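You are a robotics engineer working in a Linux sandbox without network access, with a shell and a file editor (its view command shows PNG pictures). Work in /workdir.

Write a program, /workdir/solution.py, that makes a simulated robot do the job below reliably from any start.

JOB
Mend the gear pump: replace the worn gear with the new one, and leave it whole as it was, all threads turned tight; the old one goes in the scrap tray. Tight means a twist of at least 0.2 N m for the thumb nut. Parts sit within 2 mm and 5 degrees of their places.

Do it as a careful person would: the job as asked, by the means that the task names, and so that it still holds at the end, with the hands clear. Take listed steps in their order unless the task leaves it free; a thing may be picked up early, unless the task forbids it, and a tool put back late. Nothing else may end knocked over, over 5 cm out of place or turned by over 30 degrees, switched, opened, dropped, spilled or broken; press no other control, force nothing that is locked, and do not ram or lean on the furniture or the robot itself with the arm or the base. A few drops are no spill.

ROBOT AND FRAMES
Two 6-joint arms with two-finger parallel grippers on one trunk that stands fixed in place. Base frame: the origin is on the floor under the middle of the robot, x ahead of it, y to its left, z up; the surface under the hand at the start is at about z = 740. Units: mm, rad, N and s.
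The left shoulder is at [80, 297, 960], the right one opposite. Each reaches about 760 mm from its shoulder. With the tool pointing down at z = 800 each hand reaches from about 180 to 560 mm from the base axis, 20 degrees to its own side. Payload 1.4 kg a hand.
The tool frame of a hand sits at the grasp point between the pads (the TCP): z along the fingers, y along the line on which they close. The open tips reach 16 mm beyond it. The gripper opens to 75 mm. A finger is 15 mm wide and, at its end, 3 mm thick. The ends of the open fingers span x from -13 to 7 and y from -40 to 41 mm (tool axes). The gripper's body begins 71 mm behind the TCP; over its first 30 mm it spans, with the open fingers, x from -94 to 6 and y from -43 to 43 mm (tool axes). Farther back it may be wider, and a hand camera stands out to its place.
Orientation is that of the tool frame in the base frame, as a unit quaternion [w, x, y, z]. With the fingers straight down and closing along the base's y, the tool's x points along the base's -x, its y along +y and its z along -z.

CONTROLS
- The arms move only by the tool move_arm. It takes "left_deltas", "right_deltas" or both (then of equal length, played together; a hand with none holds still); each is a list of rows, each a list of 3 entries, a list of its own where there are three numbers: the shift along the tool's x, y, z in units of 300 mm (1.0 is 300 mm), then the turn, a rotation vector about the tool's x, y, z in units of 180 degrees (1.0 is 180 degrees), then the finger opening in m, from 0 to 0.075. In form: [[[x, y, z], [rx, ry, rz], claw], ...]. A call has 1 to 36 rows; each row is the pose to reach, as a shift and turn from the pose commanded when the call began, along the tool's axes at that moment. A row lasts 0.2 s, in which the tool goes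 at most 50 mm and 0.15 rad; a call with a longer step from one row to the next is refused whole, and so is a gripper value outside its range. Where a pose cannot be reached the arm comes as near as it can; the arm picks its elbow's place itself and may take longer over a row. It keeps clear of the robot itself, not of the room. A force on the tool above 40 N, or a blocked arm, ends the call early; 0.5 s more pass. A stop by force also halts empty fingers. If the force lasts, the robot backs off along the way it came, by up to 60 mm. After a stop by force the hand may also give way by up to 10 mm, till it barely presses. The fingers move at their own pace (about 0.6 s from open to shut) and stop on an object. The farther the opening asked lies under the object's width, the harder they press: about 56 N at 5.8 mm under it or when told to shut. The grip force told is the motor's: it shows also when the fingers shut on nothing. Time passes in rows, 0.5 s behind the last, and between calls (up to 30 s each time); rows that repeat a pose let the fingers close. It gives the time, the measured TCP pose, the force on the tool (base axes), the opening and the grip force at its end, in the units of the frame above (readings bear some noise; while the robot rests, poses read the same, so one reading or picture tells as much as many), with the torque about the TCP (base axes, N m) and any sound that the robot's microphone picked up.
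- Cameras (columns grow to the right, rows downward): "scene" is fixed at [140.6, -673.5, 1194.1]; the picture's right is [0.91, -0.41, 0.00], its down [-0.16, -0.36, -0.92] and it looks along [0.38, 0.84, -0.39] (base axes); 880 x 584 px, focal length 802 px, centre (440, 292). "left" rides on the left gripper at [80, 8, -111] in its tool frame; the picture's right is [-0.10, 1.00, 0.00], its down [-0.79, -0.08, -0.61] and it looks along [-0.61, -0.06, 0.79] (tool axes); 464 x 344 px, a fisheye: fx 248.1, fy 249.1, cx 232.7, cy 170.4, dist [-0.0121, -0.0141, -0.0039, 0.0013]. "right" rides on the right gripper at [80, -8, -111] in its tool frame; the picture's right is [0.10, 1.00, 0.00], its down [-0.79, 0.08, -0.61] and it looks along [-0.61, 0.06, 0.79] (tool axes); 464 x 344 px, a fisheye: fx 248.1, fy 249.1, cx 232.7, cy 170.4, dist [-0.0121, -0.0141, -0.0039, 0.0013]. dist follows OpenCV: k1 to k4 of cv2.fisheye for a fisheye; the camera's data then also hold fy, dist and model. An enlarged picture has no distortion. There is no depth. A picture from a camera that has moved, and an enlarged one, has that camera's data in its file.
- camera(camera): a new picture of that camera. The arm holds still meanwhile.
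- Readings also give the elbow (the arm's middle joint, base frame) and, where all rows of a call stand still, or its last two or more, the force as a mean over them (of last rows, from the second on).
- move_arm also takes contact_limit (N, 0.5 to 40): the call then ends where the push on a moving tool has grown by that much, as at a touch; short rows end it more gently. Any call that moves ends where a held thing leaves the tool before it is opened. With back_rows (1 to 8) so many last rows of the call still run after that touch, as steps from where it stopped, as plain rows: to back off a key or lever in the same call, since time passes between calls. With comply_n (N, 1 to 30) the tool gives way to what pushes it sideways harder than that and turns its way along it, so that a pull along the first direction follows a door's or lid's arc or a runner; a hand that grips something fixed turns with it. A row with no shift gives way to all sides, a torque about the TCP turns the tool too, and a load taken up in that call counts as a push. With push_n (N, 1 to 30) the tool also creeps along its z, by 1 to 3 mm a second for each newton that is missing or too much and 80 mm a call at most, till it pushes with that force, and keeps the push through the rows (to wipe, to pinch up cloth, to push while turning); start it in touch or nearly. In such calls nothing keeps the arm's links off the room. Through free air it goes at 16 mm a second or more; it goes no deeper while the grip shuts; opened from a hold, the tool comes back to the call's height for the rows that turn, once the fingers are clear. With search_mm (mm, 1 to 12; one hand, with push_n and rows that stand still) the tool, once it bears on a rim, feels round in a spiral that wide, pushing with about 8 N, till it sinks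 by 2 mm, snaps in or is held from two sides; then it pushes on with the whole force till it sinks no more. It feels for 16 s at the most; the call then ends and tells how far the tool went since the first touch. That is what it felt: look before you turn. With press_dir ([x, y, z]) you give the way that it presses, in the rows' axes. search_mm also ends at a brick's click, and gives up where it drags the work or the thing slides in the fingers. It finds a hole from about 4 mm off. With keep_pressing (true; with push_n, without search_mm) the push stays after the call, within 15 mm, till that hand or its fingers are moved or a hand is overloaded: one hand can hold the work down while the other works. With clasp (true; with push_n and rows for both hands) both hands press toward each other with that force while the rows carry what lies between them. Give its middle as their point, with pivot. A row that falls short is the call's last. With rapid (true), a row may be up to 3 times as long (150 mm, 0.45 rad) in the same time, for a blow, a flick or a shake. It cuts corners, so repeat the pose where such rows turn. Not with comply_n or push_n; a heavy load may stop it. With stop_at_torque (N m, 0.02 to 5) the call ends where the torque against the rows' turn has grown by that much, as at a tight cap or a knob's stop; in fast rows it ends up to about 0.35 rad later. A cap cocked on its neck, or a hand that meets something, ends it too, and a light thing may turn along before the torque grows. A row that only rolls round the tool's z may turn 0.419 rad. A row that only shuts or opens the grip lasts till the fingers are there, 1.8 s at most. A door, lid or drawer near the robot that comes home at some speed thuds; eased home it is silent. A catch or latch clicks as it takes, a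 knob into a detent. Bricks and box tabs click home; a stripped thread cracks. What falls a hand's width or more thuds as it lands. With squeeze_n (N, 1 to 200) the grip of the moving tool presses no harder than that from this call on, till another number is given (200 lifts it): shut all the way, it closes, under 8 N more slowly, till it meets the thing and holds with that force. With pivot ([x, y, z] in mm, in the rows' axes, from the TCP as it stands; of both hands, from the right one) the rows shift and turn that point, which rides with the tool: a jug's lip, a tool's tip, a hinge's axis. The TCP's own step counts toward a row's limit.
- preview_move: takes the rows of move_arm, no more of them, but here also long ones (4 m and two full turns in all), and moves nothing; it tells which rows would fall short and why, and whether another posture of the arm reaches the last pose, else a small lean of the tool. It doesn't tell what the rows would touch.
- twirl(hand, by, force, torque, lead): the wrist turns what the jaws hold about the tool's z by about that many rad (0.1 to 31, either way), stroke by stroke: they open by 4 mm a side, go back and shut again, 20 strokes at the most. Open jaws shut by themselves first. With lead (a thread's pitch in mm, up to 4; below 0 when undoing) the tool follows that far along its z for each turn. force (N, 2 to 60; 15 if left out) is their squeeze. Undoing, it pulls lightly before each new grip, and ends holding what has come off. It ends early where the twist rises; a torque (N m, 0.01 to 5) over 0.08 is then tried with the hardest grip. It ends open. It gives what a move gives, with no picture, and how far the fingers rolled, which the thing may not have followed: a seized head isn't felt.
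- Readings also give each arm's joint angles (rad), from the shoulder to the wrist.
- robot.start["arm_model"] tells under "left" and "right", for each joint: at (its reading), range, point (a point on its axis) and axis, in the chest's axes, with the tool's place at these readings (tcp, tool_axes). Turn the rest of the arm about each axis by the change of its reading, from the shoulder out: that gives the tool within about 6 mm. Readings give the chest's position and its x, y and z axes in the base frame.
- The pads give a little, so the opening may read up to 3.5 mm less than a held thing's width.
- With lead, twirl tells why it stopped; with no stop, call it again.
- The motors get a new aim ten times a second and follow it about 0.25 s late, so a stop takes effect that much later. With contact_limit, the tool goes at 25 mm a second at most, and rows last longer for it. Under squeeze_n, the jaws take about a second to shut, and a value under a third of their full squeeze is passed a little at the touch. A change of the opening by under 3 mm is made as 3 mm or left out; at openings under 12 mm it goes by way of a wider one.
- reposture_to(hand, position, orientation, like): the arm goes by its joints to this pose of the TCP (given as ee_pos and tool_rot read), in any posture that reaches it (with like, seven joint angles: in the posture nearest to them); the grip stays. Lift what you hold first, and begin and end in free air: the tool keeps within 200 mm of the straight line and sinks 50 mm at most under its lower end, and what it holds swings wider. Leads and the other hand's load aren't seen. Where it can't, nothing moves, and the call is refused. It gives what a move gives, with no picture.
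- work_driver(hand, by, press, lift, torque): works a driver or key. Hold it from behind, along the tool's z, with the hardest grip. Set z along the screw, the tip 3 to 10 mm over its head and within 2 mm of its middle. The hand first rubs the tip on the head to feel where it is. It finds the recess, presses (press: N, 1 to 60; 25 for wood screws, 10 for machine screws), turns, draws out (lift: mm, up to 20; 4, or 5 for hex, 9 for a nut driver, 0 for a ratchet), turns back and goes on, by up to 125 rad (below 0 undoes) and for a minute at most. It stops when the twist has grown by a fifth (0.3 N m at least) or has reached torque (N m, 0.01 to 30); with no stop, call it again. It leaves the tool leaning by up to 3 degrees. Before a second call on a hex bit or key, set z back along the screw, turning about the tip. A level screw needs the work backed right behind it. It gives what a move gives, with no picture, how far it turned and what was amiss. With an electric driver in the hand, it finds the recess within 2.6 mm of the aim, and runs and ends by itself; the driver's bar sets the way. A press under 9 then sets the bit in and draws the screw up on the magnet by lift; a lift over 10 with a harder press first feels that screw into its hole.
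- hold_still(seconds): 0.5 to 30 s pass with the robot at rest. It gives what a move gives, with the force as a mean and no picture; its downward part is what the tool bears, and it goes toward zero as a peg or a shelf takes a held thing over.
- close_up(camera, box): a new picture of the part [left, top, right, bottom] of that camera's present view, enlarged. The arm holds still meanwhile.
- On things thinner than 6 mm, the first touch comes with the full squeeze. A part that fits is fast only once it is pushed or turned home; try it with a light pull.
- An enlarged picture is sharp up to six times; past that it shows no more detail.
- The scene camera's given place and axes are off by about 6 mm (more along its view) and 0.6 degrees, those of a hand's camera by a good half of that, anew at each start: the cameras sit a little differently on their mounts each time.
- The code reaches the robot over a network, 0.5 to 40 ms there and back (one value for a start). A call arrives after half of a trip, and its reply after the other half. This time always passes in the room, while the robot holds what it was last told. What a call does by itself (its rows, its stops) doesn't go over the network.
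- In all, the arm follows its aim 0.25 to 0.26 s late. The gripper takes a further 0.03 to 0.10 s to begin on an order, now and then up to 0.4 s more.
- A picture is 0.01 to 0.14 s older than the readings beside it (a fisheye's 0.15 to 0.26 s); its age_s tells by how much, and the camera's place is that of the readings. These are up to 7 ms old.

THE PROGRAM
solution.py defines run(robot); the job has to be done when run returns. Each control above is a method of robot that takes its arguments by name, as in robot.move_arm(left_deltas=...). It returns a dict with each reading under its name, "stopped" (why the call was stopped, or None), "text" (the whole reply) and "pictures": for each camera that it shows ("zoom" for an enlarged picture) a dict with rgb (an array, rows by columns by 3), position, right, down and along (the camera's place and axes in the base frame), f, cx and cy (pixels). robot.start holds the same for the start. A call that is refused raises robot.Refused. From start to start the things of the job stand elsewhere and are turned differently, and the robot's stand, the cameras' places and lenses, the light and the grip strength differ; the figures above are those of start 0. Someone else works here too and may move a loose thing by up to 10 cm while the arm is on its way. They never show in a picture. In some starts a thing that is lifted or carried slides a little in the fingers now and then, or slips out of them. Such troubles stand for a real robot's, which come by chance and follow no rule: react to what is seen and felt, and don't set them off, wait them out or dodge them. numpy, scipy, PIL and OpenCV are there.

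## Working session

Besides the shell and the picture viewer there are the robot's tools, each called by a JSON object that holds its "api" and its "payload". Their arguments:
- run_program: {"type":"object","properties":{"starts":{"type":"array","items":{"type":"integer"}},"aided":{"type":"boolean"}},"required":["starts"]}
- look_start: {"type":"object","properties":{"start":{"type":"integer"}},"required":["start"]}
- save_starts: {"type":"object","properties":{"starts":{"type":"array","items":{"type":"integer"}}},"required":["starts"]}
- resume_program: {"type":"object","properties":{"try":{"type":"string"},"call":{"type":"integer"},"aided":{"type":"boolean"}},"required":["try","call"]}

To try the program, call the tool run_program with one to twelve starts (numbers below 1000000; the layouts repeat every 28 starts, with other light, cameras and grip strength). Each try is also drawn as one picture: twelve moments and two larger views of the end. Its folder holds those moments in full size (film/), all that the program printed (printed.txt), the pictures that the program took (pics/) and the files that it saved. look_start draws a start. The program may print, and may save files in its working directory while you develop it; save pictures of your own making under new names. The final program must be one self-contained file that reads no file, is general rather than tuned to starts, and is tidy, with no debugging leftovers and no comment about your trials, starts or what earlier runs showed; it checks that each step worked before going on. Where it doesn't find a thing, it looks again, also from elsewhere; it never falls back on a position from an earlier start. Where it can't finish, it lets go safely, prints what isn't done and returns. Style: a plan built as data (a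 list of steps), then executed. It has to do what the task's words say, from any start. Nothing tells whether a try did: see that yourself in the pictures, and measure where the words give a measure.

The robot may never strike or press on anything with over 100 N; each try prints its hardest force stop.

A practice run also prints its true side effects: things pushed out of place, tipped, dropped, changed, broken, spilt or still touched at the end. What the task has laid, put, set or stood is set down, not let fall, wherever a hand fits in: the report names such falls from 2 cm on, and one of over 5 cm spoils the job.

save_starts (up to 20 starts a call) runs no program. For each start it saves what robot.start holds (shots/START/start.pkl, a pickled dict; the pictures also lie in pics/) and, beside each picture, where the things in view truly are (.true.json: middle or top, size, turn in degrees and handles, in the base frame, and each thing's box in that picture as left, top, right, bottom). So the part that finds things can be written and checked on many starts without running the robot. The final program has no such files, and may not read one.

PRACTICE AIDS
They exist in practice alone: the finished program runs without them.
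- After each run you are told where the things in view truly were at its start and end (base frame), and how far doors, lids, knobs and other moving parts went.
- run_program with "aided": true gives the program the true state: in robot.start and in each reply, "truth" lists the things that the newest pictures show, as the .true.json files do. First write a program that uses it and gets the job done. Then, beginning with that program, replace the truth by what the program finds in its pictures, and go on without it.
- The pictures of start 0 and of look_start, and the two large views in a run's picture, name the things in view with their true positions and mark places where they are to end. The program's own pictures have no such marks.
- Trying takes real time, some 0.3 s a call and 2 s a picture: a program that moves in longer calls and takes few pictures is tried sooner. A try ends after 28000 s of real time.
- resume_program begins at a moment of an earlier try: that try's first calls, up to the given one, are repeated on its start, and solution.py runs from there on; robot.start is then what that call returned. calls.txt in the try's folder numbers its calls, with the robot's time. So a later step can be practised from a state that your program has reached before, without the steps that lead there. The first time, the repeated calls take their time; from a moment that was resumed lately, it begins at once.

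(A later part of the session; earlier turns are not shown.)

```bash
cd /workdir/dev; cat job.py
```

```text
# ---------------------------------------------------------------- seeing and carrying

Way = namedtuple("Way", "cost yaw pitch goal")
NO_WAY = Way(np.inf, 0, 0, None)
EASY_PITCH = np.radians(15)
VANTAGES = [(320, 120), (290, 320), (400, -30), (420, 200), (270, -100), (270, 450), (420, -200), (420, 380)]
COARSE, FINE = (4, 2.5, 1.5, 1, 0.6, 0.35), (2, 1.2, 0.6, 0.35)


class Bench:
    """What is known of the things on the table, and the skills of finding, taking and placing them."""

    def __init__(self, robot):
        self.left, self.right = Arm(robot, "left"), Arm(robot, "right")
        self.pump, self.holder, self.tray = Thing("pump"), Thing("gear holder"), Thing("scrap tray")
        self.new_gear, self.worn_gear, self.sound_gear = Thing("new gear"), Thing("worn gear"), Thing("sound gear")
        self.plate, self.cover = Thing("wear plate", pose([0, 0, 42])), Thing("cover", pose([0, 0, 50]))
        self.nuts = [Thing("thumb nut", pose([x, y, 58])) for x, y in STUDS]
        self.things = [self.pump, self.holder, self.tray, self.new_gear, self.worn_gear, self.sound_gear,
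                       self.plate, self.cover, *self.nuts]
        self.bare_votes, self.clutter = np.zeros((2, *CELLS.shape[:2]))
        self.update_pump()

    def update_pump(self):
        seated = [thing for thing in self.things if thing.seat is not None]
        self.pump.parts = [(HOUSING, pose())] + [(thing.shape, thing.seat) for thing in seated]
        if self.pump.frame is not None:
            for thing in seated:
                thing.frame, thing.lost = self.pump.frame @ thing.seat, False

    def standing(self, *but):
        """The things that rest at known places."""
        return [thing for thing in self.things if thing.frame is not None and not thing.lost
                and thing not in (self.left.held, self.right.held, *but)]

    def blockers(self, arm, thing):
        """What may hide a thing from the arm's camera."""
        others = [other for other in self.standing(thing) if not (thing is self.pump and other.seat is not None)]
        held = [(arm.held.shape, arm.tool @ arm.hold)] if arm.held else []
        return arm.fingers() + held + [(other.shape, other.frame) for other in others]

    def sight(self, arm, reach=10, view=None):
        """Corrects the arm from a close picture of its landmark; returns the picture if that worked."""
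        mark = self.pump if arm is self.left else self.tray
        if view is None:
            arm.pause()
            view = arm.close_view(mark.cloud(arm.landmark), reach)
        guesses = [arm.landmark @ upright((0, 0, 0), yaw) for yaw in ((-0.08, 0, 0.08) if reach > 20 else (0,))]
        fit = search([view], mark.parts, guesses, reach, (8, 8, 8, 4, 4, 4), self.blockers(arm, mark), 2,
                     widths=COARSE if reach > 10 else FINE)
        before = arm.tool; shot('sight', view, mark.parts, fit, self.blockers(arm, mark))  #DEV
        if fit.score < 0.42 or fit.count < 80:
            log(f'  sight FAILED {fit.score:.2f} {fit.count}')  #DEV
            return self.sight(arm, 25, view) if reach < 25 else None
        arm.anchor(fit)
        log(f'  sight {fit.score:.2f} {fit.count} corr', dd(difference(arm.tool, before)))  #DEV
        mark.frame = arm.landmark
        self.update_pump()
        return view.seen_from(arm.tool @ arm.mount)

    def recognise(self, arm, thing, guesses, reach):
        """Takes a close picture around the guessed frames; if it shows the thing, notes where."""
        view = arm.close_view(np.vstack([thing.cloud(guess) for guess in guesses]), reach + 4)
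        blockers = self.blockers(arm, thing)
        tilt = 4 if arm.landmark is None else 1.5
        spread = (10, 10, 3, 8, 8, 10) if tilt_of(guesses[-1]) > 15 else (10, 10, 2 * tilt, tilt, tilt, 8)
        fit = search([view], thing.parts, guesses, reach, spread, blockers, max(1.5, reach / 14),
                     min(4 + len(guesses) // 8, 14), (2.5, 1.2, 0.6, 0.35) if thing.round else COARSE)
        whole = len(visible_edges(view, thing.parts, fit.frame, ())[0])
        found = fit.score > 0.5 and fit.count > max(50, 0.55 * whole)
        shot(thing.name, view, thing.parts, fit, blockers)  #DEV
        log(f'  look {thing.name} {found} {fit.score:.2f} {fit.count}/{whole} at', fit.frame[:3, 3], f'tilt {tilt_of(fit.frame):.0f} yaw {np.degrees(yaw_of(fit.frame)):.0f}')  #DEV
        if found:
            if thing.frame is not None and not thing.round and abs(wrap(yaw_of(fit.frame) - yaw_of(thing.frame))) > np.pi / 2:
                fit.frame = fit.frame @ upright((0, 0, 0), np.pi)
            thing.frame, thing.lost = fit.frame, False
        return found

    def look(self, arm, thing, reach=14):
        """Looks closely at a thing where it is thought to be."""
        if thing.seat is not None:
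            return self.sight(arm) is not None
        arm.pause()
        point = [*apply(thing.frame, thing.shape.centre)[:2], TABLE]
        return self.recognise(arm, thing, [thing.frame], reach) or self.recognise(arm, thing, list(thing.poses(point)), 25)

    def scan(self, arm, vantage, wanted):
        """Looks over the table from a high place, notes where it is bare, and looks for the lost things."""
        self.travel(arm, arm.within_reach(tool_pose([*vantage, TABLE + 240], 0, np.radians(10))), 75)
        arm.pause()
        view = arm.wide_view()
        hand = hand_clouds(arm.tool, arm.width)
        if arm.landmark is not None:
            tint = from_above(view, tints(view, hand + [thing.cloud(thing.frame) for thing in self.standing()]), 0)
            self.bare_votes += (tint[..., 3] > 0.9) * np.where(looks_bare(tint), 1, -0.7)
        for thing in wanted:
            if thing.lost:
                tint = tints(view, hand + [other.cloud(other.frame) for other in self.standing()])
                for point in likely_places(view, tint, thing.kind):
                    if self.recognise(arm, thing, list(thing.poses(point)), 20 + thing.shape.radius / 5):
                        break

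    def find(self, arm, thing):
        """Looks for a thing from one place after another, first near where it was last seen."""
        thing.lost = True
        near = [] if thing.frame is None else [(-70, 0), (-110, 110), (-110, -110), (30, 0)]
        for vantage in [thing.frame[:2, 3] + off for off in near] + [(x, y * arm.sign) for x, y in VANTAGES]:
            self.scan(arm, vantage, [thing])
            if not thing.lost:
                return
        raise Trouble(f"the {thing.name} was not found")

    def check_grip(self, arm, view=None):
        """Measures how the held thing sits in the fingers."""
        thing = arm.held
        if view is None:
            arm.pause()
            view = arm.close_view(thing.cloud(arm.tool @ arm.hold), 10)
        view, blockers = view.seen_from(arm.mount), fingers(arm.width)
        point = arm.hold[:3, :3].T @ (arm.lever - arm.hold[:3, 3])
        for tips in ((0,), range(-30, 31, 6)):
            guesses = [nudged(arm.hold, np.radians([0, 0, 0, 0, tip, 0]), point) for tip in tips]
            if thing.kind.shape is GEAR:
                guesses = [guess @ upright((0, 0, 0), yaw) for guess in guesses for yaw in np.radians([-10, 0, 10])]
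            fit = search([view], thing.parts, guesses, 4 + len(tips) // 2, (3, 1.5, 3, 2, 5, 4), blockers, 1, 3 + len(tips) // 2, FINE)
            shot('held', view, thing.parts, fit, blockers)  #DEV
            log(f'  held {thing.name} {fit.score:.2f} {fit.count} moved', dd(difference(fit.frame, arm.hold)), f'tilt {tilt_of(arm.tool @ fit.frame):.1f} w {arm.width:.1f}')  #DEV
            if fit.score > 0.5:
                arm.hold = fit.frame
                return

    def clearance(self, tool, opening, arm=None):
        """The least gap from the hand, with what the arm holds, to the table and the things on it."""
        own = hand_points(opening)
        points, margins = apply(tool, own), 0.07 * (16 - own[:, 2])
        if arm and arm.held:
            cloud = arm.held.cloud(tool @ arm.hold)
            points, margins = np.vstack([points, cloud]), np.r_[margins, np.zeros(len(cloud))]
        heights = ndimage.map_coordinates(self.clutter, ((points - CELLS[0, 0])[:, :2] / CELL).T, order=1, mode="nearest")
        gaps = points[:, 2] - TABLE - heights
        for thing in self.standing():
            if np.linalg.norm(thing.frame[:3, 3] - tool[:3, 3]) < thing.shape.radius + 200:
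                gaps = np.minimum(gaps, thing.shape.distance(apply(inverse(thing.frame), points)))
        return (gaps - margins).min()

    def room_beside(self, things):
        """How far each cell of the table lies from these things."""
        room = np.full(CELLS.shape[:2], np.inf)
        for thing in things:
            middle = apply(thing.frame, thing.shape.centre)
            local = apply(inverse(upright(middle, yaw_of(thing.frame))), CELLS)[..., :2]
            half = thing.shape.radius * 0.8 if thing.round else thing.shape.box[1, :2] + 20 * (thing is self.pump)
            room = np.minimum(room, np.linalg.norm(np.maximum(np.abs(local) - half, 0), axis=-1))
        return room

    def note_clutter(self):
        """Takes all else that stands beside and behind the pump for a steep hill, to be kept clear of."""
        other = (self.bare_votes < 0) & (self.room_beside(self.standing()) > 20) & (CELLS[..., 0] > self.pump.frame[0, 3])
        other = cv2.morphologyEx(other.astype(np.uint8), cv2.MORPH_CLOSE, np.ones((7, 7), np.uint8))
        self.clutter = np.minimum(1.9 * CELL * np.maximum(ndimage.distance_transform_edt(other) - 2, 0), 200)

    def park(self, arm):
        if not arm.parked:
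            self.travel(arm, tool_pose([270, 380 * arm.sign, TABLE + 240], 0, EASY_PITCH), 75)
            arm.parked = True

    def travel(self, arm, target, opening=None):
        """Goes up, across and down to target, no higher than what lies on the way asks for."""
        other = self.right if arm is self.left else self.left
        if target[1, 3] * arm.sign < 370:
            self.park(other)
        arm.parked, start = False, arm.aim
        width = max(arm.width, opening or 0)
        for level in np.arange(min(start[2, 3], target[2, 3]), TABLE + 240, 8):
            ends = [raised(frame, max(0, level - frame[2, 3])) for frame in (start, target)]
            if all(self.clearance(frame, width, arm) > 16 for frame in [ends[0], *arm.way(*ends, 20)]):
                break
        else:
            ends = [raised(frame, max(0, TABLE + 240 - frame[2, 3])) for frame in (start, target)]
        if ends[0][2, 3] > start[2, 3] + 1:
            arm.move(ends[0], pace=12)
        arm.move(ends[1], target, opening=opening, pace=24)

    def strain(self, arm, thing, tool, hover):
        """How awkward it is to have the hand at a thing in this pose; infinite if it can't be had."""
        slack = min(arm.slack(tool), arm.slack(raised(tool, hover))) - 2 * thing.kind.weight
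        gap = self.clearance(tool, self.opening_for(thing)) if slack > 1 else -1
        if gap < 0:
            return np.inf
        pitch = -np.arcsin(np.clip(tool[2, 0], -1, 1))
        sideways = arm.heading(tool) - arm.bearing(tool[:3, 3])
        return 12 / slack + 2 / (gap + 1) + 0.2 * sideways ** 2 + 3 * (pitch - np.radians(10)) ** 2

    @staticmethod
    def opening_for(thing):
        return min(75, thing.grip()[1] + 20)

    def grasps(self, arm, thing, pitches=range(-35, 50, 5)):
        """The ways in which the arm can take a thing, the easiest first."""
        found = {}
        for pitch in np.radians(pitches):
            for yaw in np.radians(range(0, 360, 15)):
                tool = thing.grasp(yaw, pitch)
                key = (round(arm.heading(tool), 3), pitch)
                if key not in found:
                    found[key] = Way(self.strain(arm, thing, tool, 35), *key, None)
        return sorted(way for way in found.values() if way.cost < np.inf)

    def best_goal(self, arm, thing, hold, place, frame):
        """The easiest pose of the tool that has the thing, held so, at its place."""
        best, back = (np.inf, None), inverse(hold)
        for spin in np.radians(range(0, 360, 15 if place.period < np.pi else 360)):
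            goal = place.frame_for(thing, upright((0, 0, 0), spin) @ frame) @ back
            best = min(best, (self.strain(arm, thing, goal, place.hover), goal), key=lambda item: item[0])
        return best

    def best_way(self, arm, thing, place, grasps=None):
        best, tried = NO_WAY, set()
        grasps = self.grasps(arm, thing) if grasps is None else grasps
        was_lost, thing.lost = thing.lost, True
        for way in grasps:
            key = way.pitch if thing.round and tilt_of(thing.frame) < 15 else way
            if way.cost < best.cost and key not in tried:
                tried.add(key)
                hold = inverse(thing.grasp(way.yaw, way.pitch)) @ thing.frame
                cost, goal = self.best_goal(arm, thing, hold, place, thing.frame)
                if way.cost + cost < best.cost:
                    best = way._replace(cost=way.cost + cost, goal=goal)
        thing.lost = was_lost
        return best

    def free_spots(self, thing, arms, count=4):
        """Bare places with room for a thing, in easy reach of the arms and near the pump."""
        room = ndimage.distance_transform_edt(np.pad(self.bare_votes > 0, 1))[1:-1, 1:-1] * CELL
        room = np.minimum(room, self.room_beside(self.standing(thing)))
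        need = thing.shape.radius + (30 if thing.shape is GEAR else 18)
        near = self.pump.frame[:3, 3] + [-70, 150 if arms == {self.left} else -150, 0]
        cost = np.linalg.norm(CELLS - near, axis=-1) + 12 * np.maximum(need - room, 0)
        for arm in arms:
            cost += 3 * np.maximum(np.abs(np.linalg.norm((CELLS - arm.base)[..., :2], axis=-1) - 360) - 60, 0)
        cost[room < need - 16] = np.inf
        spots = []
        while len(spots) < count and cost.min() < np.inf:
            spots.append(CELLS.reshape(-1, 3)[cost.argmin()])
            cost[np.linalg.norm(CELLS - spots[-1], axis=-1) < 50] = np.inf
        return spots

    def take(self, arm, thing, way):
        """Closes the hand on a thing after a look from just above it, and takes over its weight."""
        opening = self.opening_for(thing)
        self.travel(arm, thing.grasp(way.yaw, way.pitch, 40), 75)
        for rise in (20, 0):
            before = thing.frame
            if not self.look(arm, thing, 26 if rise else 10):
                thing.lost = thing.seat is None
                raise Trouble(f"the {thing.name} was not seen where it had been")
            moved = np.linalg.norm(apply(thing.frame, thing.shape.centre) - apply(before, thing.shape.centre))
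            if moved > (35 if rise else 12) or thing.frame[:3, 2] @ before[:3, 2] < 0.9:
                raise Trouble(f"the {thing.name} has moved")
            if not rise:
                arm.settle(thing.grasp(way.yaw, way.pitch, 18), opening=opening, within=2.5, height=4)
            arm.settle(thing.grasp(way.yaw, way.pitch, rise), pace=8, within=1.2 if not rise else 3, height=1 if not rise else 4)
        self.close_on(arm, thing)
        self.lift(arm)

    def close_on(self, arm, thing):
        height, width, _ = thing.grip()
        arm.grip(0)
        log(f'  closed on {thing.name} w {arm.width:.1f} F', arm.force, arm.torque)  #DEV
        if not width - 4 < arm.width < width + 3:
            arm.grip(self.opening_for(thing))
            raise Trouble(f"the fingers missed the {thing.name}")
        hold = inverse(arm.tool) @ thing.frame
        arm.lever = apply(hold, [0, 0, height]) * [1, 0, 1]
        arm.hold = shifted(hold, arm.lever - apply(hold, [0, 0, height]))
        arm.held, arm.held_width = thing, arm.width

    def lift(self, arm):
        """Raises the held thing clear of its seat or of the table."""
        thing, start = arm.held, arm.tool
        arm.goal = arm.read
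        arm.exert(*np.outer([0.5, 1], thing.kind.weight * UP))
        arm.move(raised(start, 16), pace=4)
        log('  lifted', dd(difference(arm.tool, start)), arm.force)  #DEV
        if arm.tool[2, 3] < start[2, 3] + 3:
            self.let_go(arm)
            raise Trouble(f"the {thing.name} did not come up")
        arm.settle(raised(start, 12 + (thing.kind.entry + 4 if thing.seat is not None else 8)), pace=4, within=3, height=4)
        thing.seat = None
        self.update_pump()

    def let_go(self, arm):
        thing = arm.held
        arm.relax()
        thing.frame, arm.held = arm.tool @ arm.hold, None
        arm.grip(arm.width + 20)
        self.update_pump()

    def goal_at(self, arm, place, rough):
        return place.frame_for(arm.held, rough @ arm.hold) @ inverse(arm.hold)

    def set_down(self, arm, spot, rough):
        """Lowers the held thing till the top bears it, and lets go."""
        thing = arm.held
        self.travel(arm, raised(self.goal_at(arm, spot, rough), 22))
        self.check_grip(arm)
        goal = self.goal_at(arm, spot, rough)
        arm.settle(raised(goal, 7), within=2.5, pace=8)
        arm.move(goal, pace=3)
        arm.exert(*np.outer(np.linspace(thing.kind.weight, -1.2, 4)[1:], UP))
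        log('  down', dd(difference(arm.tool, goal)), arm.force)  #DEV
        self.let_go(arm)
        thing.frame = spot.frame_for(thing, thing.frame)

    def put_aside(self, arm):
        thing = arm.held
        for point in self.free_spots(thing, {arm}, 8):
            spot = Spot(point, min(thing.kind.rests, key=lambda rest: abs(rest - tilt_of(arm.tool @ arm.hold))))
            cost, goal = self.best_goal(arm, thing, arm.hold, spot, arm.tool @ arm.hold)
            if cost < 5:
                return self.set_down(arm, spot, goal)
        raise Trouble(f"there is no free place for the {thing.name}")

    def make_ready(self, arm):
        """Before the right arm works it takes its bearings from the tray, which may have been moved."""
        if arm is self.right and arm.parked:
            self.find(arm, self.tray)
            arm.set_landmark(self.tray.frame)
            for off, yaw in (((-90, 50, 170), -0.5), ((-70, -40, 150), 0.5)):
                self.sight(arm, 14)
                self.travel(arm, arm.within_reach(tool_pose(self.tray.frame[:3, 3] + off, yaw, EASY_PITCH)), 75)
            if self.sight(arm, 14) is None:
                raise Trouble("the scrap tray was not seen well")

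    def bring_near(self, arm, thing, place, pitches=range(-35, 50, 5)):
        """Sets a thing upright and passes it on by way of the table, till the arm can take it to place."""
        for count in range(7):
            if thing.lost:
                self.find(self.left if thing.frame is None or thing.frame[1, 3] > -60 else self.right, thing)
            tilt = tilt_of(thing.frame)
            way = self.best_way(arm, thing, place, self.grasps(arm, thing, pitches)) if tilt < 15 else NO_WAY
            log(f'  direct {thing.name} cost {way.cost:.2f}', np.degrees([way.yaw, way.pitch]))  #DEV
            if way.cost < 3 + 2 * count:
                return way
            options = []
            for carrier in (self.left, self.right):
                grasps = self.grasps(carrier, thing)
                for point in self.free_spots(thing, {carrier, arm}) if grasps else []:
                    for rest in (rest for rest in thing.kind.rests if rest < tilt + 10):
                        step = self.best_way(carrier, thing, Spot(point, rest), grasps)
                        options.append((step.cost + rest / 8 + 3 * (carrier is not arm), carrier, Spot(point, rest), step))
            cost, carrier, spot, step = min(options, key=lambda option: option[0], default=(np.inf, 0, 0, 0))
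            if cost == np.inf:
                if way.cost < np.inf:
                    return way
                break
            log(f'  relay by {carrier.side} to', spot.point, spot.tilt, f'cost {step.cost:.2f}', np.degrees([step.yaw, step.pitch]), 'goal pitch', -np.degrees(np.arcsin(step.goal[2, 0])).round())  #DEV
            self.make_ready(carrier)
            self.take(carrier, thing, step)
            self.set_down(carrier, spot, step.goal)
            self.travel(carrier, carrier.within_reach(tool_pose(spot.point + 110 * UP, carrier.bearing(spot.point), EASY_PITCH)), 75)
            thing.lost = not self.look(carrier, thing)
        raise Trouble(f"neither arm can bring the {thing.name} to its place")
```

```bash
cd /workdir/dev; cat things.py; cat log.py dbg.py build.sh ed.py env.py
```

```text
# ---------------------------------------------------------------- things

# tint: hue against the table's (redness, blueness), found at the height of the shape's centre; weight in N;
# period: the turn after which it looks the same; rests: the tilts (degrees) in which it can lie;
# grips: (largest tilt, height on its axis, width, reach of the tips below that); entry: how far it slides into its seat.
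Kind = namedtuple("Kind", "shape tint period rests weight grips entry", defaults=[(0,), 0, (), 0])
BLUE, RED, BRASS, BROWN, BEIGE, GREY = (-0.08, 0.12), (0.3, -0.02), (0.07, -0.22), (0.15, -0.15), (0.05, -0.11), None
KINDS = {
    "pump": Kind(HOUSING, BLUE, np.pi),
    "gear holder": Kind(HOLDER, BLUE, np.pi),
    "scrap tray": Kind(TRAY, RED, np.pi),
    "cover": Kind(COVER, GREY, np.pi, (0,), 5.0, [(180, 18.5, 26, 8.5)], 20),
    "wear plate": Kind(PLATE, BEIGE, np.pi, (0,), 1.0, [(180, 5.5, 56, 3.5)], 28),
    "thumb nut": Kind(NUT, BRASS, 0, (0, 71, 90, 180), 0.6, [(135, 19.5, 25, 8), (180, 7, 15, 5)], 12),
    "new gear": Kind(GEAR, BRASS, np.pi / 6, (0, 38, 90, 123), 2.3, [(60, 46, 12, 11), (180, 21, 41, 10)], 20),
}
KINDS["worn gear"] = KINDS["new gear"]._replace(tint=BROWN)
KINDS["sound gear"] = KINDS["new gear"]._replace(tint=GREY)


class Thing:
    """frame is where it was last seen; seat is its pose in the pump for as long as it sits there."""

    def __init__(self, name, seat=None):
        self.name, self.kind, self.seat = name, KINDS[name], seat
        self.shape, self.round = self.kind.shape, self.kind.period < 1
        self.parts = [(self.shape, pose())]
        self.frame, self.lost = None, seat is None

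    def resting(self, axes, point):
        """Its frame when it rests with these axes on a level top, with its centre over point."""
        centre, lowest = axes @ self.shape.centre, (self.shape.points @ axes[2]).min()
        return pose(np.asarray(point) - [centre[0], centre[1], lowest if axes[2, 2] < 0.99 else 0], axes)

    def poses(self, point):
        """All the ways in which it may rest at a point, in coarse steps."""
        for tilt in np.radians(self.kind.rests):
            yaws = np.radians(range(0, 360, 15)) if np.sin(tilt) > 0.1 else [0]
            for yaw in yaws:
                for phase in np.arange(0, self.kind.period or 0.1, np.radians(15 if yaw or tilt else 7.5)):
                    yield self.resting(turn([0, 0, yaw]) @ turn([0, tilt, 0]) @ turn([0, 0, phase]), point)

    def corners(self, frame):
        return apply(frame, box_points(*self.shape.box, (2, 2, 2)))

    def cloud(self, frame):
        return apply(frame, np.vstack([apply(place, shape.points[::3]) for shape, place in self.parts]))

    def grip(self):
        return next(grip[1:] for grip in self.kind.grips if tilt_of(self.frame) <= grip[0])

    def grasp(self, yaw, pitch, rise=0.0):
        """The tool's pose for taking it, with the yaw nearest to the given one at which the fingers fit it."""
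        height, _, below = self.grip()
        depth = 16 - (below - max(6.5 * np.sin(pitch), -4 * np.sin(pitch))) / np.cos(pitch)
        if not self.round:
            yaw += wrap(yaw_of(self.frame) + np.pi / 2 - yaw, np.pi)
        elif 15 < tilt_of(self.frame) < 165:
            yaw += wrap(np.arctan2(self.frame[1, 2], self.frame[0, 2]) - yaw, np.pi)
        return tool_pose(apply(self.frame, [0, 0, height]) + rise * UP, yaw, pitch, depth)


class Spot:
    """A place on a level top, where a thing is to rest at a tilt (degrees), turned in any way."""

    period, hover = 0, 30

    def __init__(self, point, tilt=0):
        self.point, self.tilt = np.array(point, float), tilt


    def frame_for(self, thing, frame):
        hinge = unit(cross(UP, frame[:3, 2]))
        return thing.resting(turn(hinge * np.radians(self.tilt - tilt_of(frame))) @ frame[:3, :3], self.point)


class Seat:
    """A part's pose in the pump; it also fits there when turned by a multiple of period."""

    def __init__(self, pump, local, period):
        self.pump, self.local, self.period = pump, local, period
        self.hover = 80 - local[2, 3]

    @property
    def point(self):
        return apply(self.pump.frame, self.local[:3, 3])

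    def frame_for(self, thing, frame):
        off = wrap(yaw_of(self.pump.frame @ self.local) - yaw_of(frame), self.period) if self.period else 0
        return upright(self.point, yaw_of(frame) + off)


# ---------------------------------------------------------------- the table from above

CELL = 4.0
CELLS = np.stack(np.meshgrid(np.arange(160, 740, CELL), np.arange(-420, 600, CELL), [TABLE], indexing="ij"), -1)[:, :, 0]


def tints(view, hidden):
    """For each pixel: redness, blueness and lightness against the table's colour, and whether no hidden cloud covers it."""
    free = np.ones(view.rgb.shape[:2], np.uint8)
    for cloud in hidden:
        cv2.fillConvexPoly(free, cv2.convexHull(np.rint(view.project(cloud)).astype(np.int32)), 0)
    free = cv2.erode(free, np.ones((7, 7), np.uint8)).astype(np.float32)
    colour = np.log(cv2.GaussianBlur(view.rgb.astype(np.float32), (0, 0), 0.8) + 8)
    pixels = view.project(CELLS[8:-40:3, ::3])
    colour -= np.median(sample(colour, pixels)[sample(free, pixels) > 0.9], 0)
    return np.dstack([colour[..., 0] - colour[..., 1], colour[..., 2] - colour[..., 1], colour.mean(2), free])


def from_above(view, image, height):
    return sample(image, view.project(CELLS + height * UP))


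def looks_bare(tint):
    return (np.hypot(tint[..., 0], tint[..., 1]) < 0.05) & (tint[..., 2] > -0.4) & (tint[..., 2] < 0.25)


def likely_places(view, tint, kind, keep=3):
    """Where on the table a thing of this kind may lie, going by its colour and size: the best points first."""
    if kind.tint is GREY:
        match = np.clip(np.abs(tint[..., 2] - cv2.blur(tint[..., 2], (61, 61))) / 0.15, 0, 1)
    else:
        along = tint[..., :2] @ unit(kind.tint)
        match = np.clip(along / np.linalg.norm(kind.tint), 0, 1) * (along > 0.85 * np.hypot(tint[..., 0], tint[..., 1]))
    match = from_above(view, (match * tint[..., 3]).astype(np.float32), min(kind.shape.centre[2], 22))
    half = kind.shape.box[1, :2] - 3
    steps = np.arange(-np.ceil(half.max() / CELL) - 6, np.ceil(half.max() / CELL) + 7) * CELL
    offsets = np.stack(np.meshgrid(steps, steps, indexing="ij"), -1)
    yaws = np.radians(np.arange(-90, 90, 10)) if kind.period > 1 else [0.0]
    scores = []
    for yaw in yaws:
        beyond = (np.abs(offsets @ turn([0, 0, yaw])[:2, :2]) - half).max(-1)
        inside, around = beyond < 0, (beyond > 6) & (beyond < 20)
        scores.append(cv2.filter2D(match, -1, inside / inside.sum() - around / around.sum(), borderType=cv2.BORDER_CONSTANT))
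    best = np.max(scores, 0)
    peaks = np.argwhere((best >= cv2.dilate(best, np.ones((11, 11), np.uint8))) & (best > 0.15))
    peaks = sorted(map(tuple, peaks), key=lambda cell: -best[cell])[:keep]
    return [CELLS[cell] for cell in peaks]


def hand_clouds(tool, opening):
    """The hand as three convex clouds of points: its body and its fingers."""
    points = hand_points(opening)
    fingers = points[(points[:, 2] > -53) & (np.abs(points[:, 1]) < opening / 2 + 25)]
    body = box_points((-98, -54, -100), (8, 54, -64), (4, 6, 2))
    return [apply(tool, cloud) for cloud in (body, fingers[fingers[:, 1] >= 0], fingers[fingers[:, 1] <= 0])]

import time,pickle,os,sys
_log=open('log.txt','w');_R=[None];_N=[0]
def log(*a): print(*a,file=_log,flush=True)
def short(r): return ' | '.join(l for l in r['text'].split('\n') if not l.startswith(('left_','right_','chest','t:')) and 'joints allow' not in l)
def dd(d): return np.r_[d[:3],np.degrees(d[3:])].round(1)
def shot(tag,view,parts,fit,blockers=()):
    _N[0]+=1;n=f'{_R[0].n if _R[0] else 0:04d}_{tag.replace(" ","")}'
    os.makedirs('o',exist_ok=True)
    Image.fromarray(overlay(view,parts,fit.frame,blockers,up=1)).save(f'o/{n}.jpg',quality=88)
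    pickle.dump(dict(jpg=cv2.imencode('.jpg',view.rgb,[cv2.IMWRITE_JPEG_QUALITY,95])[1],focal=view.focal,middle=view.middle,dist=view.dist,place=view.place,frame=fit.frame,
        parts=[(_name(s),p) for s,p in parts],blockers=[(_name(s),p) for s,p in blockers]),open(f'o/{n}.pkl','wb'))
def _shapes(): return dict(HOUSING=HOUSING,PLATE=PLATE,COVER=COVER,NUT=NUT,GEAR=GEAR,TRAY=TRAY,HOLDER=HOLDER,F0=FINGERS[-1],F1=FINGERS[1])
def _name(s): return next(k for k,v in _shapes().items() if v is s)
class Counting:
    def __init__(s,robot,n=0): s.r=robot;s.n=n;s.start=robot.start;s.Refused=robot.Refused;s.last=robot.start;s.t=0;_R[0]=s
    def __getattr__(s,name):
        if name.startswith('__'): raise AttributeError(name)
        f=getattr(s.r,name)
        def g(**k):
            s.last=f(**k);s.n+=1;s.t=s.last.get('t') or s.t;return s.last
        return g
class _P(pickle.Pickler):
    def persistent_id(s,o):
        if isinstance(o,Shape): return 'S'+_name(o)
        if isinstance(o,Kind): return 'K'+next(k for k,v in KINDS.items() if v is o)
        if isinstance(o,Counting): return 'R'
        if isinstance(o,type) and o.__name__ in ('Job','Arm','Thing','Seat','Spot','Way'): return 'C'+o.__name__
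class _U(pickle.Unpickler):
    def persistent_load(s,k): return _R[0] if k=='R' else _shapes()[k[1:]] if k[0]=='S' else KINDS[k[1:]] if k[0]=='K' else globals()[k[1:]]
def mark(job,index):
    n=_R[0].n;_P(open(f'state{n}.pkl','wb')).dump((job,index));log(f'MARK call {n} t {_R[0].t} next step {index}')
def restore(robot,run,n):
    Counting(robot,n);return _U(open(f'/workdir/runs/{run}/state{n}.pkl','rb')).load()
from PIL import Image
def overlay(view,parts,frame,blockers=(),up=2,color=(255,0,255)):
    im=cv2.resize(view.rgb,None,fx=up,fy=up,interpolation=cv2.INTER_CUBIC)
    p,t=visible_edges(view,parts,frame,blockers)
    for u,v in view.project(apply(frame,p))*up: cv2.circle(im,(int(u*8-4),int(v*8-4)),8,color,-1,cv2.LINE_AA,3)
    return im
def tile(ims,out='/tmp/m.png',cols=3,w=None):
    if w: ims=[cv2.resize(i,(w,int(w*i.shape[0]/i.shape[1])),interpolation=cv2.INTER_AREA) for i in ims]
    H=max(i.shape[0] for i in ims);W=max(i.shape[1] for i in ims)
    M=np.zeros((H*((len(ims)+cols-1)//cols),W*min(cols,len(ims)),3),np.uint8)
    for k,i in enumerate(ims): M[k//cols*H:k//cols*H+i.shape[0],k%cols*W:k%cols*W+i.shape[1]]=i
    Image.fromarray(M).save(out)
def given(pic):
    u,_,v=np.linalg.svd(np.array([pic['right'],pic['down'],pic['along']]).T)
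    return pose(pic['position'],u@v)
np.set_printoptions(precision=2,suppress=True,linewidth=200)
#!/bin/bash
cd /workdir/dev; cat geo.py shapes.py vision.py arm.py things.py dbg.py log.py "$@" > ../solution.py
def sub(f,*pairs):
    p='/workdir/dev/'+f;s=open(p).read()
    for a,b in zip(pairs[::2],pairs[1::2]):
        assert s.count(a)==1,(f,s.count(a),a)
        s=s.replace(a,b)
    open(p,'w').write(s)
def between(f,a,b,new):
    p='/workdir/dev/'+f;s=open(p).read();assert s.count(a)==1,(f,s.count(a),a);i=s.index(a);j=s.index(b,i+1) if b else len(s)
    open(p,'w').write(s[:i]+new+s[j:])
import os
_d='/workdir/dev/'
for _f in ('geo','shapes','vision','arm','things','dbg','off'): exec(open(_d+_f+'.py').read())
def truth(s,cam='scene'):
    d=json.load(open(f'/workdir/shots/{s}/pics/000_{cam}.true.json'))
    return d if isinstance(d,list) else d.get('things',d)
def alltruth(s):
    T={}
    for c in ('scene','left','right'):
        for o in truth(s,c): T[o['name']]=o
    return T
def rect(view,x0,x1,y0,y1,res=2,z=740):
    xs=np.arange(x1,x0,-res);ys=np.arange(y1,y0,-res)
    P=np.stack(np.meshgrid(ys,xs),-1)[...,::-1];P=np.dstack([P,np.full(P.shape[:2],z)])
    uv=view.project(P);im=sample(view.rgb,uv)
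    im[((P-view.eye)@view.place[:3,2])<=0]=0
    return im
def loadv(f):
    rgb,fo,mid,place,tool,width=pickle.load(open(f,'rb'))
    v=View(dict(rgb=rgb,f=fo[0],fy=fo[1],cx=mid[0],cy=mid[1]),place);v.tool=tool;v.width=width
    v.block=[(s,tool@p) for s,p in fingers(width)];return v
def big(v,k=2): return cv2.resize(v.rgb,None,fx=k,fy=k,interpolation=cv2.INTER_CUBIC)
def loadd(f):
    d=pickle.load(open(f,'rb'))
    v=View(dict(rgb=d['rgb'],f=d['focal'][0],fy=d['focal'][1],cx=d['middle'][0],cy=d['middle'][1],dist=d['dist']),d['place']);v.tool=d['tool'];v.width=d['width']
    v.block=[(s,v.tool@p) for s,p in fingers(v.width)];return v
```

```bash
cd /workdir/dev; cat geo.py shapes.py
```

```text
import copy
import functools
from collections import namedtuple

import cv2
import numpy as np
from scipy import ndimage
from scipy.spatial.transform import Rotation

UP = np.array([0.0, 0.0, 1.0])
TABLE = 740.0


def turn(vector):
    return Rotation.from_rotvec(vector).as_matrix()


def turn_vector(matrix):
    return Rotation.from_matrix(matrix).as_rotvec()


def pose(position=(0, 0, 0), axes=None):
    result = np.eye(4)
    result[:3, 3] = position
    if axes is not None:
        result[:3, :3] = axes
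    return result


def upright(position, yaw=0.0):
    return pose(position, turn([0, 0, yaw]))


def inverse(frame):
    return pose(-frame[:3, :3].T @ frame[:3, 3], frame[:3, :3].T)


def apply(frame, points):
    return np.asarray(points, float) @ frame[:3, :3].T + frame[:3, 3]


def shifted(frame, shift):
    return pose(frame[:3, 3] + shift, frame[:3, :3])


def raised(frame, rise):
    return shifted(frame, rise * UP)


def cross(a, b):
    return np.array([a[1] * b[2] - a[2] * b[1], a[2] * b[0] - a[0] * b[2], a[0] * b[1] - a[1] * b[0]])


def unit(vector):
    vector = np.asarray(vector, float)
    return vector / (np.linalg.norm(vector, axis=-1, keepdims=True) + 1e-12)


def yaw_of(frame):
    return np.arctan2(frame[1, 0] - frame[0, 1], frame[0, 0] + frame[1, 1])


def tilt_of(frame):
    return np.degrees(np.arccos(np.clip(frame[2, 2], -1, 1)))


def wrap(angle, period=2 * np.pi):
    return (angle + period / 2) % period - period / 2


# ---------------------------------------------------------------- shapes

def arc(x, y, radius, start=0, end=360):
    angles = np.radians(np.linspace(start, end, max(4, int(abs(end - start) / 10)), endpoint=end - start != 360))
    return np.c_[x + radius * np.cos(angles), y + radius * np.sin(angles)]


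def mirrored(quarter):
    half = np.vstack([quarter, (quarter * [-1, 1])[::-1]])
    return np.vstack([half, -half])


def rounded_box(half_x, half_y, radius):
    return mirrored(arc(half_x - radius, half_y - radius, radius, 0, 90))


class Shape:
    """A rigid thing: the edges that a picture shows of it, and the room that it fills."""

    def __init__(self, low, high, centre):
        self.box = np.array([low, high], float)
        self.low = self.box[0] - 1
        self.grid = np.zeros(np.ceil(np.array(high) - self.low + 2).astype(int)[::-1], np.uint8)
        self.centre = np.array(centre, float)
        self.radius = np.linalg.norm(np.maximum(np.array(high) - self.centre, self.centre - low))
        self.points, self.tangents, self.rods = np.zeros((0, 3)), np.zeros((0, 3)), []
        self.field = None

    def line(self, corners, spacing=2.0):
        corners = np.asarray(corners, float)
        steps = np.diff(corners, axis=0)
        run = np.r_[0, np.cumsum(np.linalg.norm(steps, axis=1))]
        count = max(2, int(run[-1] / spacing))
        at = (np.arange(count) + 0.5) * run[-1] / count
        self.points = np.vstack([self.points, np.stack([np.interp(at, run, c) for c in corners.T], 1)])
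        self.tangents = np.vstack([self.tangents, unit(steps[np.searchsorted(run, at) - 1])])

    def ring(self, outline, z, spacing=2.0):
        closed = np.vstack([outline, outline[:1]])
        self.line(np.c_[closed, np.full(len(closed), z)], spacing)

    def fill(self, outline, z0, z1, value=1):
        layer = np.zeros(self.grid.shape[1:], np.uint8)
        cv2.fillPoly(layer, [np.round((outline - self.low[:2]) * 16).astype(np.int32)], 1, shift=4)
        if value:
            layer = cv2.erode(layer, cv2.getStructuringElement(cv2.MORPH_CROSS, (3, 3)))
        margin = 0.9 if value else -0.9
        heights = self.low[2] + np.arange(len(self.grid))
        for k in np.flatnonzero((heights >= z0 + margin - 1) & (heights <= z1 - margin)):
            self.grid[k][layer > 0] = value

    def rod(self, x, y, radius, z0, z1):
        self.fill(arc(x, y, radius), z0, z1)
        self.rods.append((x, y, radius, z0, z1))

    def edges(self, eye):
        """Points and tangents of the edges, with the outlines of round parts as seen from eye."""
        points, tangents = [self.points], [self.tangents]
        for x, y, radius, z0, z1 in self.rods:
            heights = np.arange(z0 + 1, z1 - 0.5, 1.2)
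            away = np.hypot(eye[0] - x, eye[1] - y)
            if away > 2 * radius:
                for side in (-1, 1):
                    angle = np.arctan2(eye[1] - y, eye[0] - x) + side * np.arccos(radius / away)
                    points.append([[x + radius * np.cos(angle), y + radius * np.sin(angle), z] for z in heights])
                    tangents.append(np.tile(UP, (len(heights), 1)))
        return np.vstack(points), np.vstack(tangents)

    def distance(self, points):
        """About how far the points lie from the shape."""
        if self.field is None:
            self.field = ndimage.distance_transform_edt(self.grid == 0).astype(np.float32) - 1
        cell = np.clip(np.rint(points - self.low), 0, np.array(self.grid.shape[::-1]) - 1).astype(np.int32)
        return np.hypot(self.field[cell[:, 2], cell[:, 1], cell[:, 0]], np.linalg.norm(points - self.low - cell, axis=1))

    def contains(self, points):
        cell = np.rint(points - self.low).astype(np.int32)
        inside = np.all((cell >= 0) & (cell < self.grid.shape[::-1]), axis=-1)
        cell = cell[inside]
        inside[inside] = self.grid[cell[:, 2], cell[:, 1], cell[:, 0]] > 0
        return inside

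    def hides(self, points, eye):
        """Which of the points (in this shape's frame) it hides from the eye."""
        way = unit(eye - points)
        nearest = np.sum((self.centre - points) * way, 1)
        chord = self.radius ** 2 - np.sum((points + way * nearest[:, None] - self.centre) ** 2, 1)
        half = np.sqrt(np.maximum(chord, 0))
        near = (chord > 0) & (nearest + half > 1.5)
        hidden = np.zeros(len(points), bool)
        if near.any():
            first = np.maximum(nearest - half, 1.5)[near]
            depths = first[:, None] + np.arange(0, min(2 * self.radius, 130), 1.5)
            hidden[near] = self.contains(points[near, None] + depths[..., None] * way[near, None]).any(1)
        return hidden


STUDS = [(-27, -46), (27, -46), (27, 46), (-27, 46)]
BORES = [(0, -18), (0, 18)]
OUTLINE = mirrored(np.vstack([[[28.0, 28.5]], arc(27, 46, 9.5, -28, 118), [[10.3, 46.1]]]))
TOOTH = [(13.8, -2.1), (16, -2.35), (18, -1.95), (20.9, -0.6), (20.9, 0.6), (18, 1.95), (16, 2.35), (13.8, 2.1)]
TEETH = np.vstack([np.array(TOOTH) @ turn([0, 0, k * np.pi / 6])[:2, :2].T for k in range(12)])


def make_housing():
    shape = Shape((-55, -80, 0), (55, 80, 72), (0, 0, 30))
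    base = rounded_box(54.7, 79.7, 2)
    shape.fill(base, 0, 6)
    shape.ring(base, 5.6, 3)
    for x in (-44, 44):
        for y in (-69, 69):
            shape.ring(arc(x, y, 5.2), 8, 2)
    shape.fill(OUTLINE, 6, 42)
    shape.ring(OUTLINE, 41.7, 3)
    for x, y in STUDS:
        shape.rod(x, y, 3, 42, 69.5)
        shape.ring(arc(x, y, 2), 70, 1)
    for x, y in BORES:
        shape.fill(arc(x, y, 22), 22, 42, 0)
        pocket = arc(x, y, 22.1, -54.5, 234.5) if y > 0 else arc(x, y, 22.1, 125.5, 414.5)
        shape.line(np.c_[pocket, np.full(len(pocket), 41.9)], 2.5)
    for z in np.arange(10, 34):
        for side in (-1, 1):
            shape.fill(rounded_box(12, np.sqrt(13 ** 2 - (z - 21.5) ** 2), 1) + [40 * side, 0], z, z + 1.8)
    return shape


def make_plate():
    shape = Shape((-37, -56, 0), (37, 56, 8), (0, 0, 4))
    shape.fill(OUTLINE, 0, 8)
    shape.ring(OUTLINE, 7.7, 2.5)
    shape.ring(OUTLINE, 0.3, 3)
    for (x, y), radius in [(stud, 3.7) for stud in STUDS] + [(bore, 6.4) for bore in BORES]:
        shape.fill(arc(x, y, radius), 0, 8, 0)
        shape.ring(arc(x, y, radius), 7.8, 1.2)
    return shape


def make_cover():
    shape = Shape((-37, -56, 0), (37, 56, 22), (0, 0, 8))
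    boss = rounded_box(12.6, 30.6, 12.6)
    shape.fill(OUTLINE, 0, 8)
    shape.fill(boss, 8, 22)
    shape.ring(OUTLINE, 7.7, 2.5)
    shape.ring(OUTLINE, 0.3, 3)
    shape.ring(boss, 21.7, 2)
    shape.ring(rounded_box(13, 31, 13), 8.1, 2)
    for x, y in STUDS:
        shape.fill(arc(x, y, 3.7), 0, 8, 0)
        shape.ring(arc(x, y, 3.9), 7.8, 1.2)
    return shape


def make_nut():
    shape = Shape((-13, -13, 0), (13, 13, 24), (0, 0, 18))
    shape.rod(0, 0, 7.5, 0, 15)
    shape.rod(0, 0, 12.7, 15, 24)
    shape.ring(arc(0, 0, 12.5), 23.8, 1.5)
    shape.ring(arc(0, 0, 3.4), 24, 1.0)
    shape.ring(arc(0, 0, 12.7), 15.2, 1.5)
    shape.ring(arc(0, 0, 7.4), 0.3, 1.0)
    return shape


def make_gear():
    shape = Shape((-22, -22, 0), (22, 22, 55), (0, 0, 24))
    shape.fill(TEETH, 11, 31)
    shape.rod(0, 0, 6, 0, 11)
    shape.rod(0, 0, 6, 31, 54)
    for z in (11.1, 30.9):
        shape.ring(TEETH, z, 1.8)
    for z, radius in ((0.5, 5.6), (11, 6), (31, 6), (54.6, 5.6)):
        shape.ring(arc(0, 0, radius), z, 1.2)
    for x, y in arc(0, 0, 20.9)[::3]:
        shape.line([[x, y, 12], [x, y, 30]], 3)
    return shape


def make_tray():
    shape = Shape((-66, -51, 0), (66, 51, 28), (0, 0, 20))
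    outer, inner = rounded_box(64.7, 49.7, 12), rounded_box(62.2, 47.2, 9.5)
    shape.fill(outer, 0, 28)
    shape.fill(inner, 4, 28, 0)
    for outline, z in ((outer, 27.6), (inner, 27.6), (outer, 0.8)):
        shape.ring(outline, z, 3)
    return shape


def make_holder():
    shape = Shape((-96, -26, 0), (96, 26, 18), (0, 0, 12))
    outline = rounded_box(94.8, 24.8, 4)
    shape.fill(outline, 0, 18)
    for z in (0.4, 17.7):
        shape.ring(outline, z, 3)
    for x in (-70, 0, 70):
        shape.ring(arc(x, 0, 7), 18, 2)
    return shape


HOUSING, PLATE, COVER, NUT = make_housing(), make_plate(), make_cover(), make_nut()
GEAR, TRAY, HOLDER = make_gear(), make_tray(), make_holder()


def make_finger(side):
    """The room that a finger fills, in tool axes, with its pad on y = 0."""
    shape = Shape((-95, -27, -72), (9, 27, 18), (-15, 0, -20))
    for z in np.arange(-72, 17):
        back = np.interp(z, [-52, -28, -4, 7, 16], [-94, -40, -21.5, -13.5, -5.5])
        outer = np.interp(z, [-54, -31, -11.6, 16], [24, 15.8, 7.7, 3]) + 1.5
        shape.fill(np.array([[8.3, -1.5], [8.3, outer], [back, outer], [back, -1.5]]) * [1, side], z, z + 1.8)
    return shape


def make_open_tips():
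    """The outline of the wide open fingers as the hand's own camera sees it."""
    shape = Shape((-1, -1, 9), (1, 1, 11), (0, 0, 10))
    for side in (-1, 1):
        for corners, spacing in [([[6.5, 15.8, -31], [6.5, 7.7, -11.6], [6.5, 5.9, -1.3], [6.5, 2.95, 14.8]], 1.2),
                                 ([[6.5, 2.9, 15.1], [6.5, 2.3, 15.9], [6.5, 1.5, 15.9], [6.5, 0, 15]], 0.4),
                                 ([[6.5, 0, 15], [-4, 0, 15.1], [-12, 0, 7.1], [-20, 0, -4]], 1.5)]:
            shape.line((np.array(corners) + [0, 37.5, 0]) * [1, side, 1], spacing)
    return shape


FINGERS, OPEN_TIPS = {side: make_finger(side) for side in (-1, 1)}, make_open_tips()


def fingers(width):
    return [(FINGERS[side], pose([0, side * width / 2, 0])) for side in (-1, 1)]


def box_points(low, high, counts):
    return np.stack(np.meshgrid(*[np.linspace(*ends) for ends in zip(low, high, counts)]), -1).reshape(-1, 3)


@functools.lru_cache(64)
def hand_points(opening):
    """Points on the outside of the hand, in tool axes; those of its body and camera lie a little beyond it."""
    points = [box_points((-98, -52, -100), (12, 52, -50), (6, 6, 2)), box_points((55, -32, -140), (106, 32, -88), (3, 4, 3)),
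              box_points((-88, -48, -220), (0, 48, -130), (3, 3, 3))]
    for z, back, outer in ((16, -4, 3), (7, -12, 4.5), (-4, -20, 6.5), (-16, -29, 10), (-28, -38, 15), (-40, -64, 19), (-52, -90, 24)):
        finger = box_points((back, opening / 2, z), (6.5, opening / 2 + outer, z), (int(3 - back / 10), 2, 1))
        points += [finger, finger * [1, -1, 1]]
    return np.vstack(points)
```

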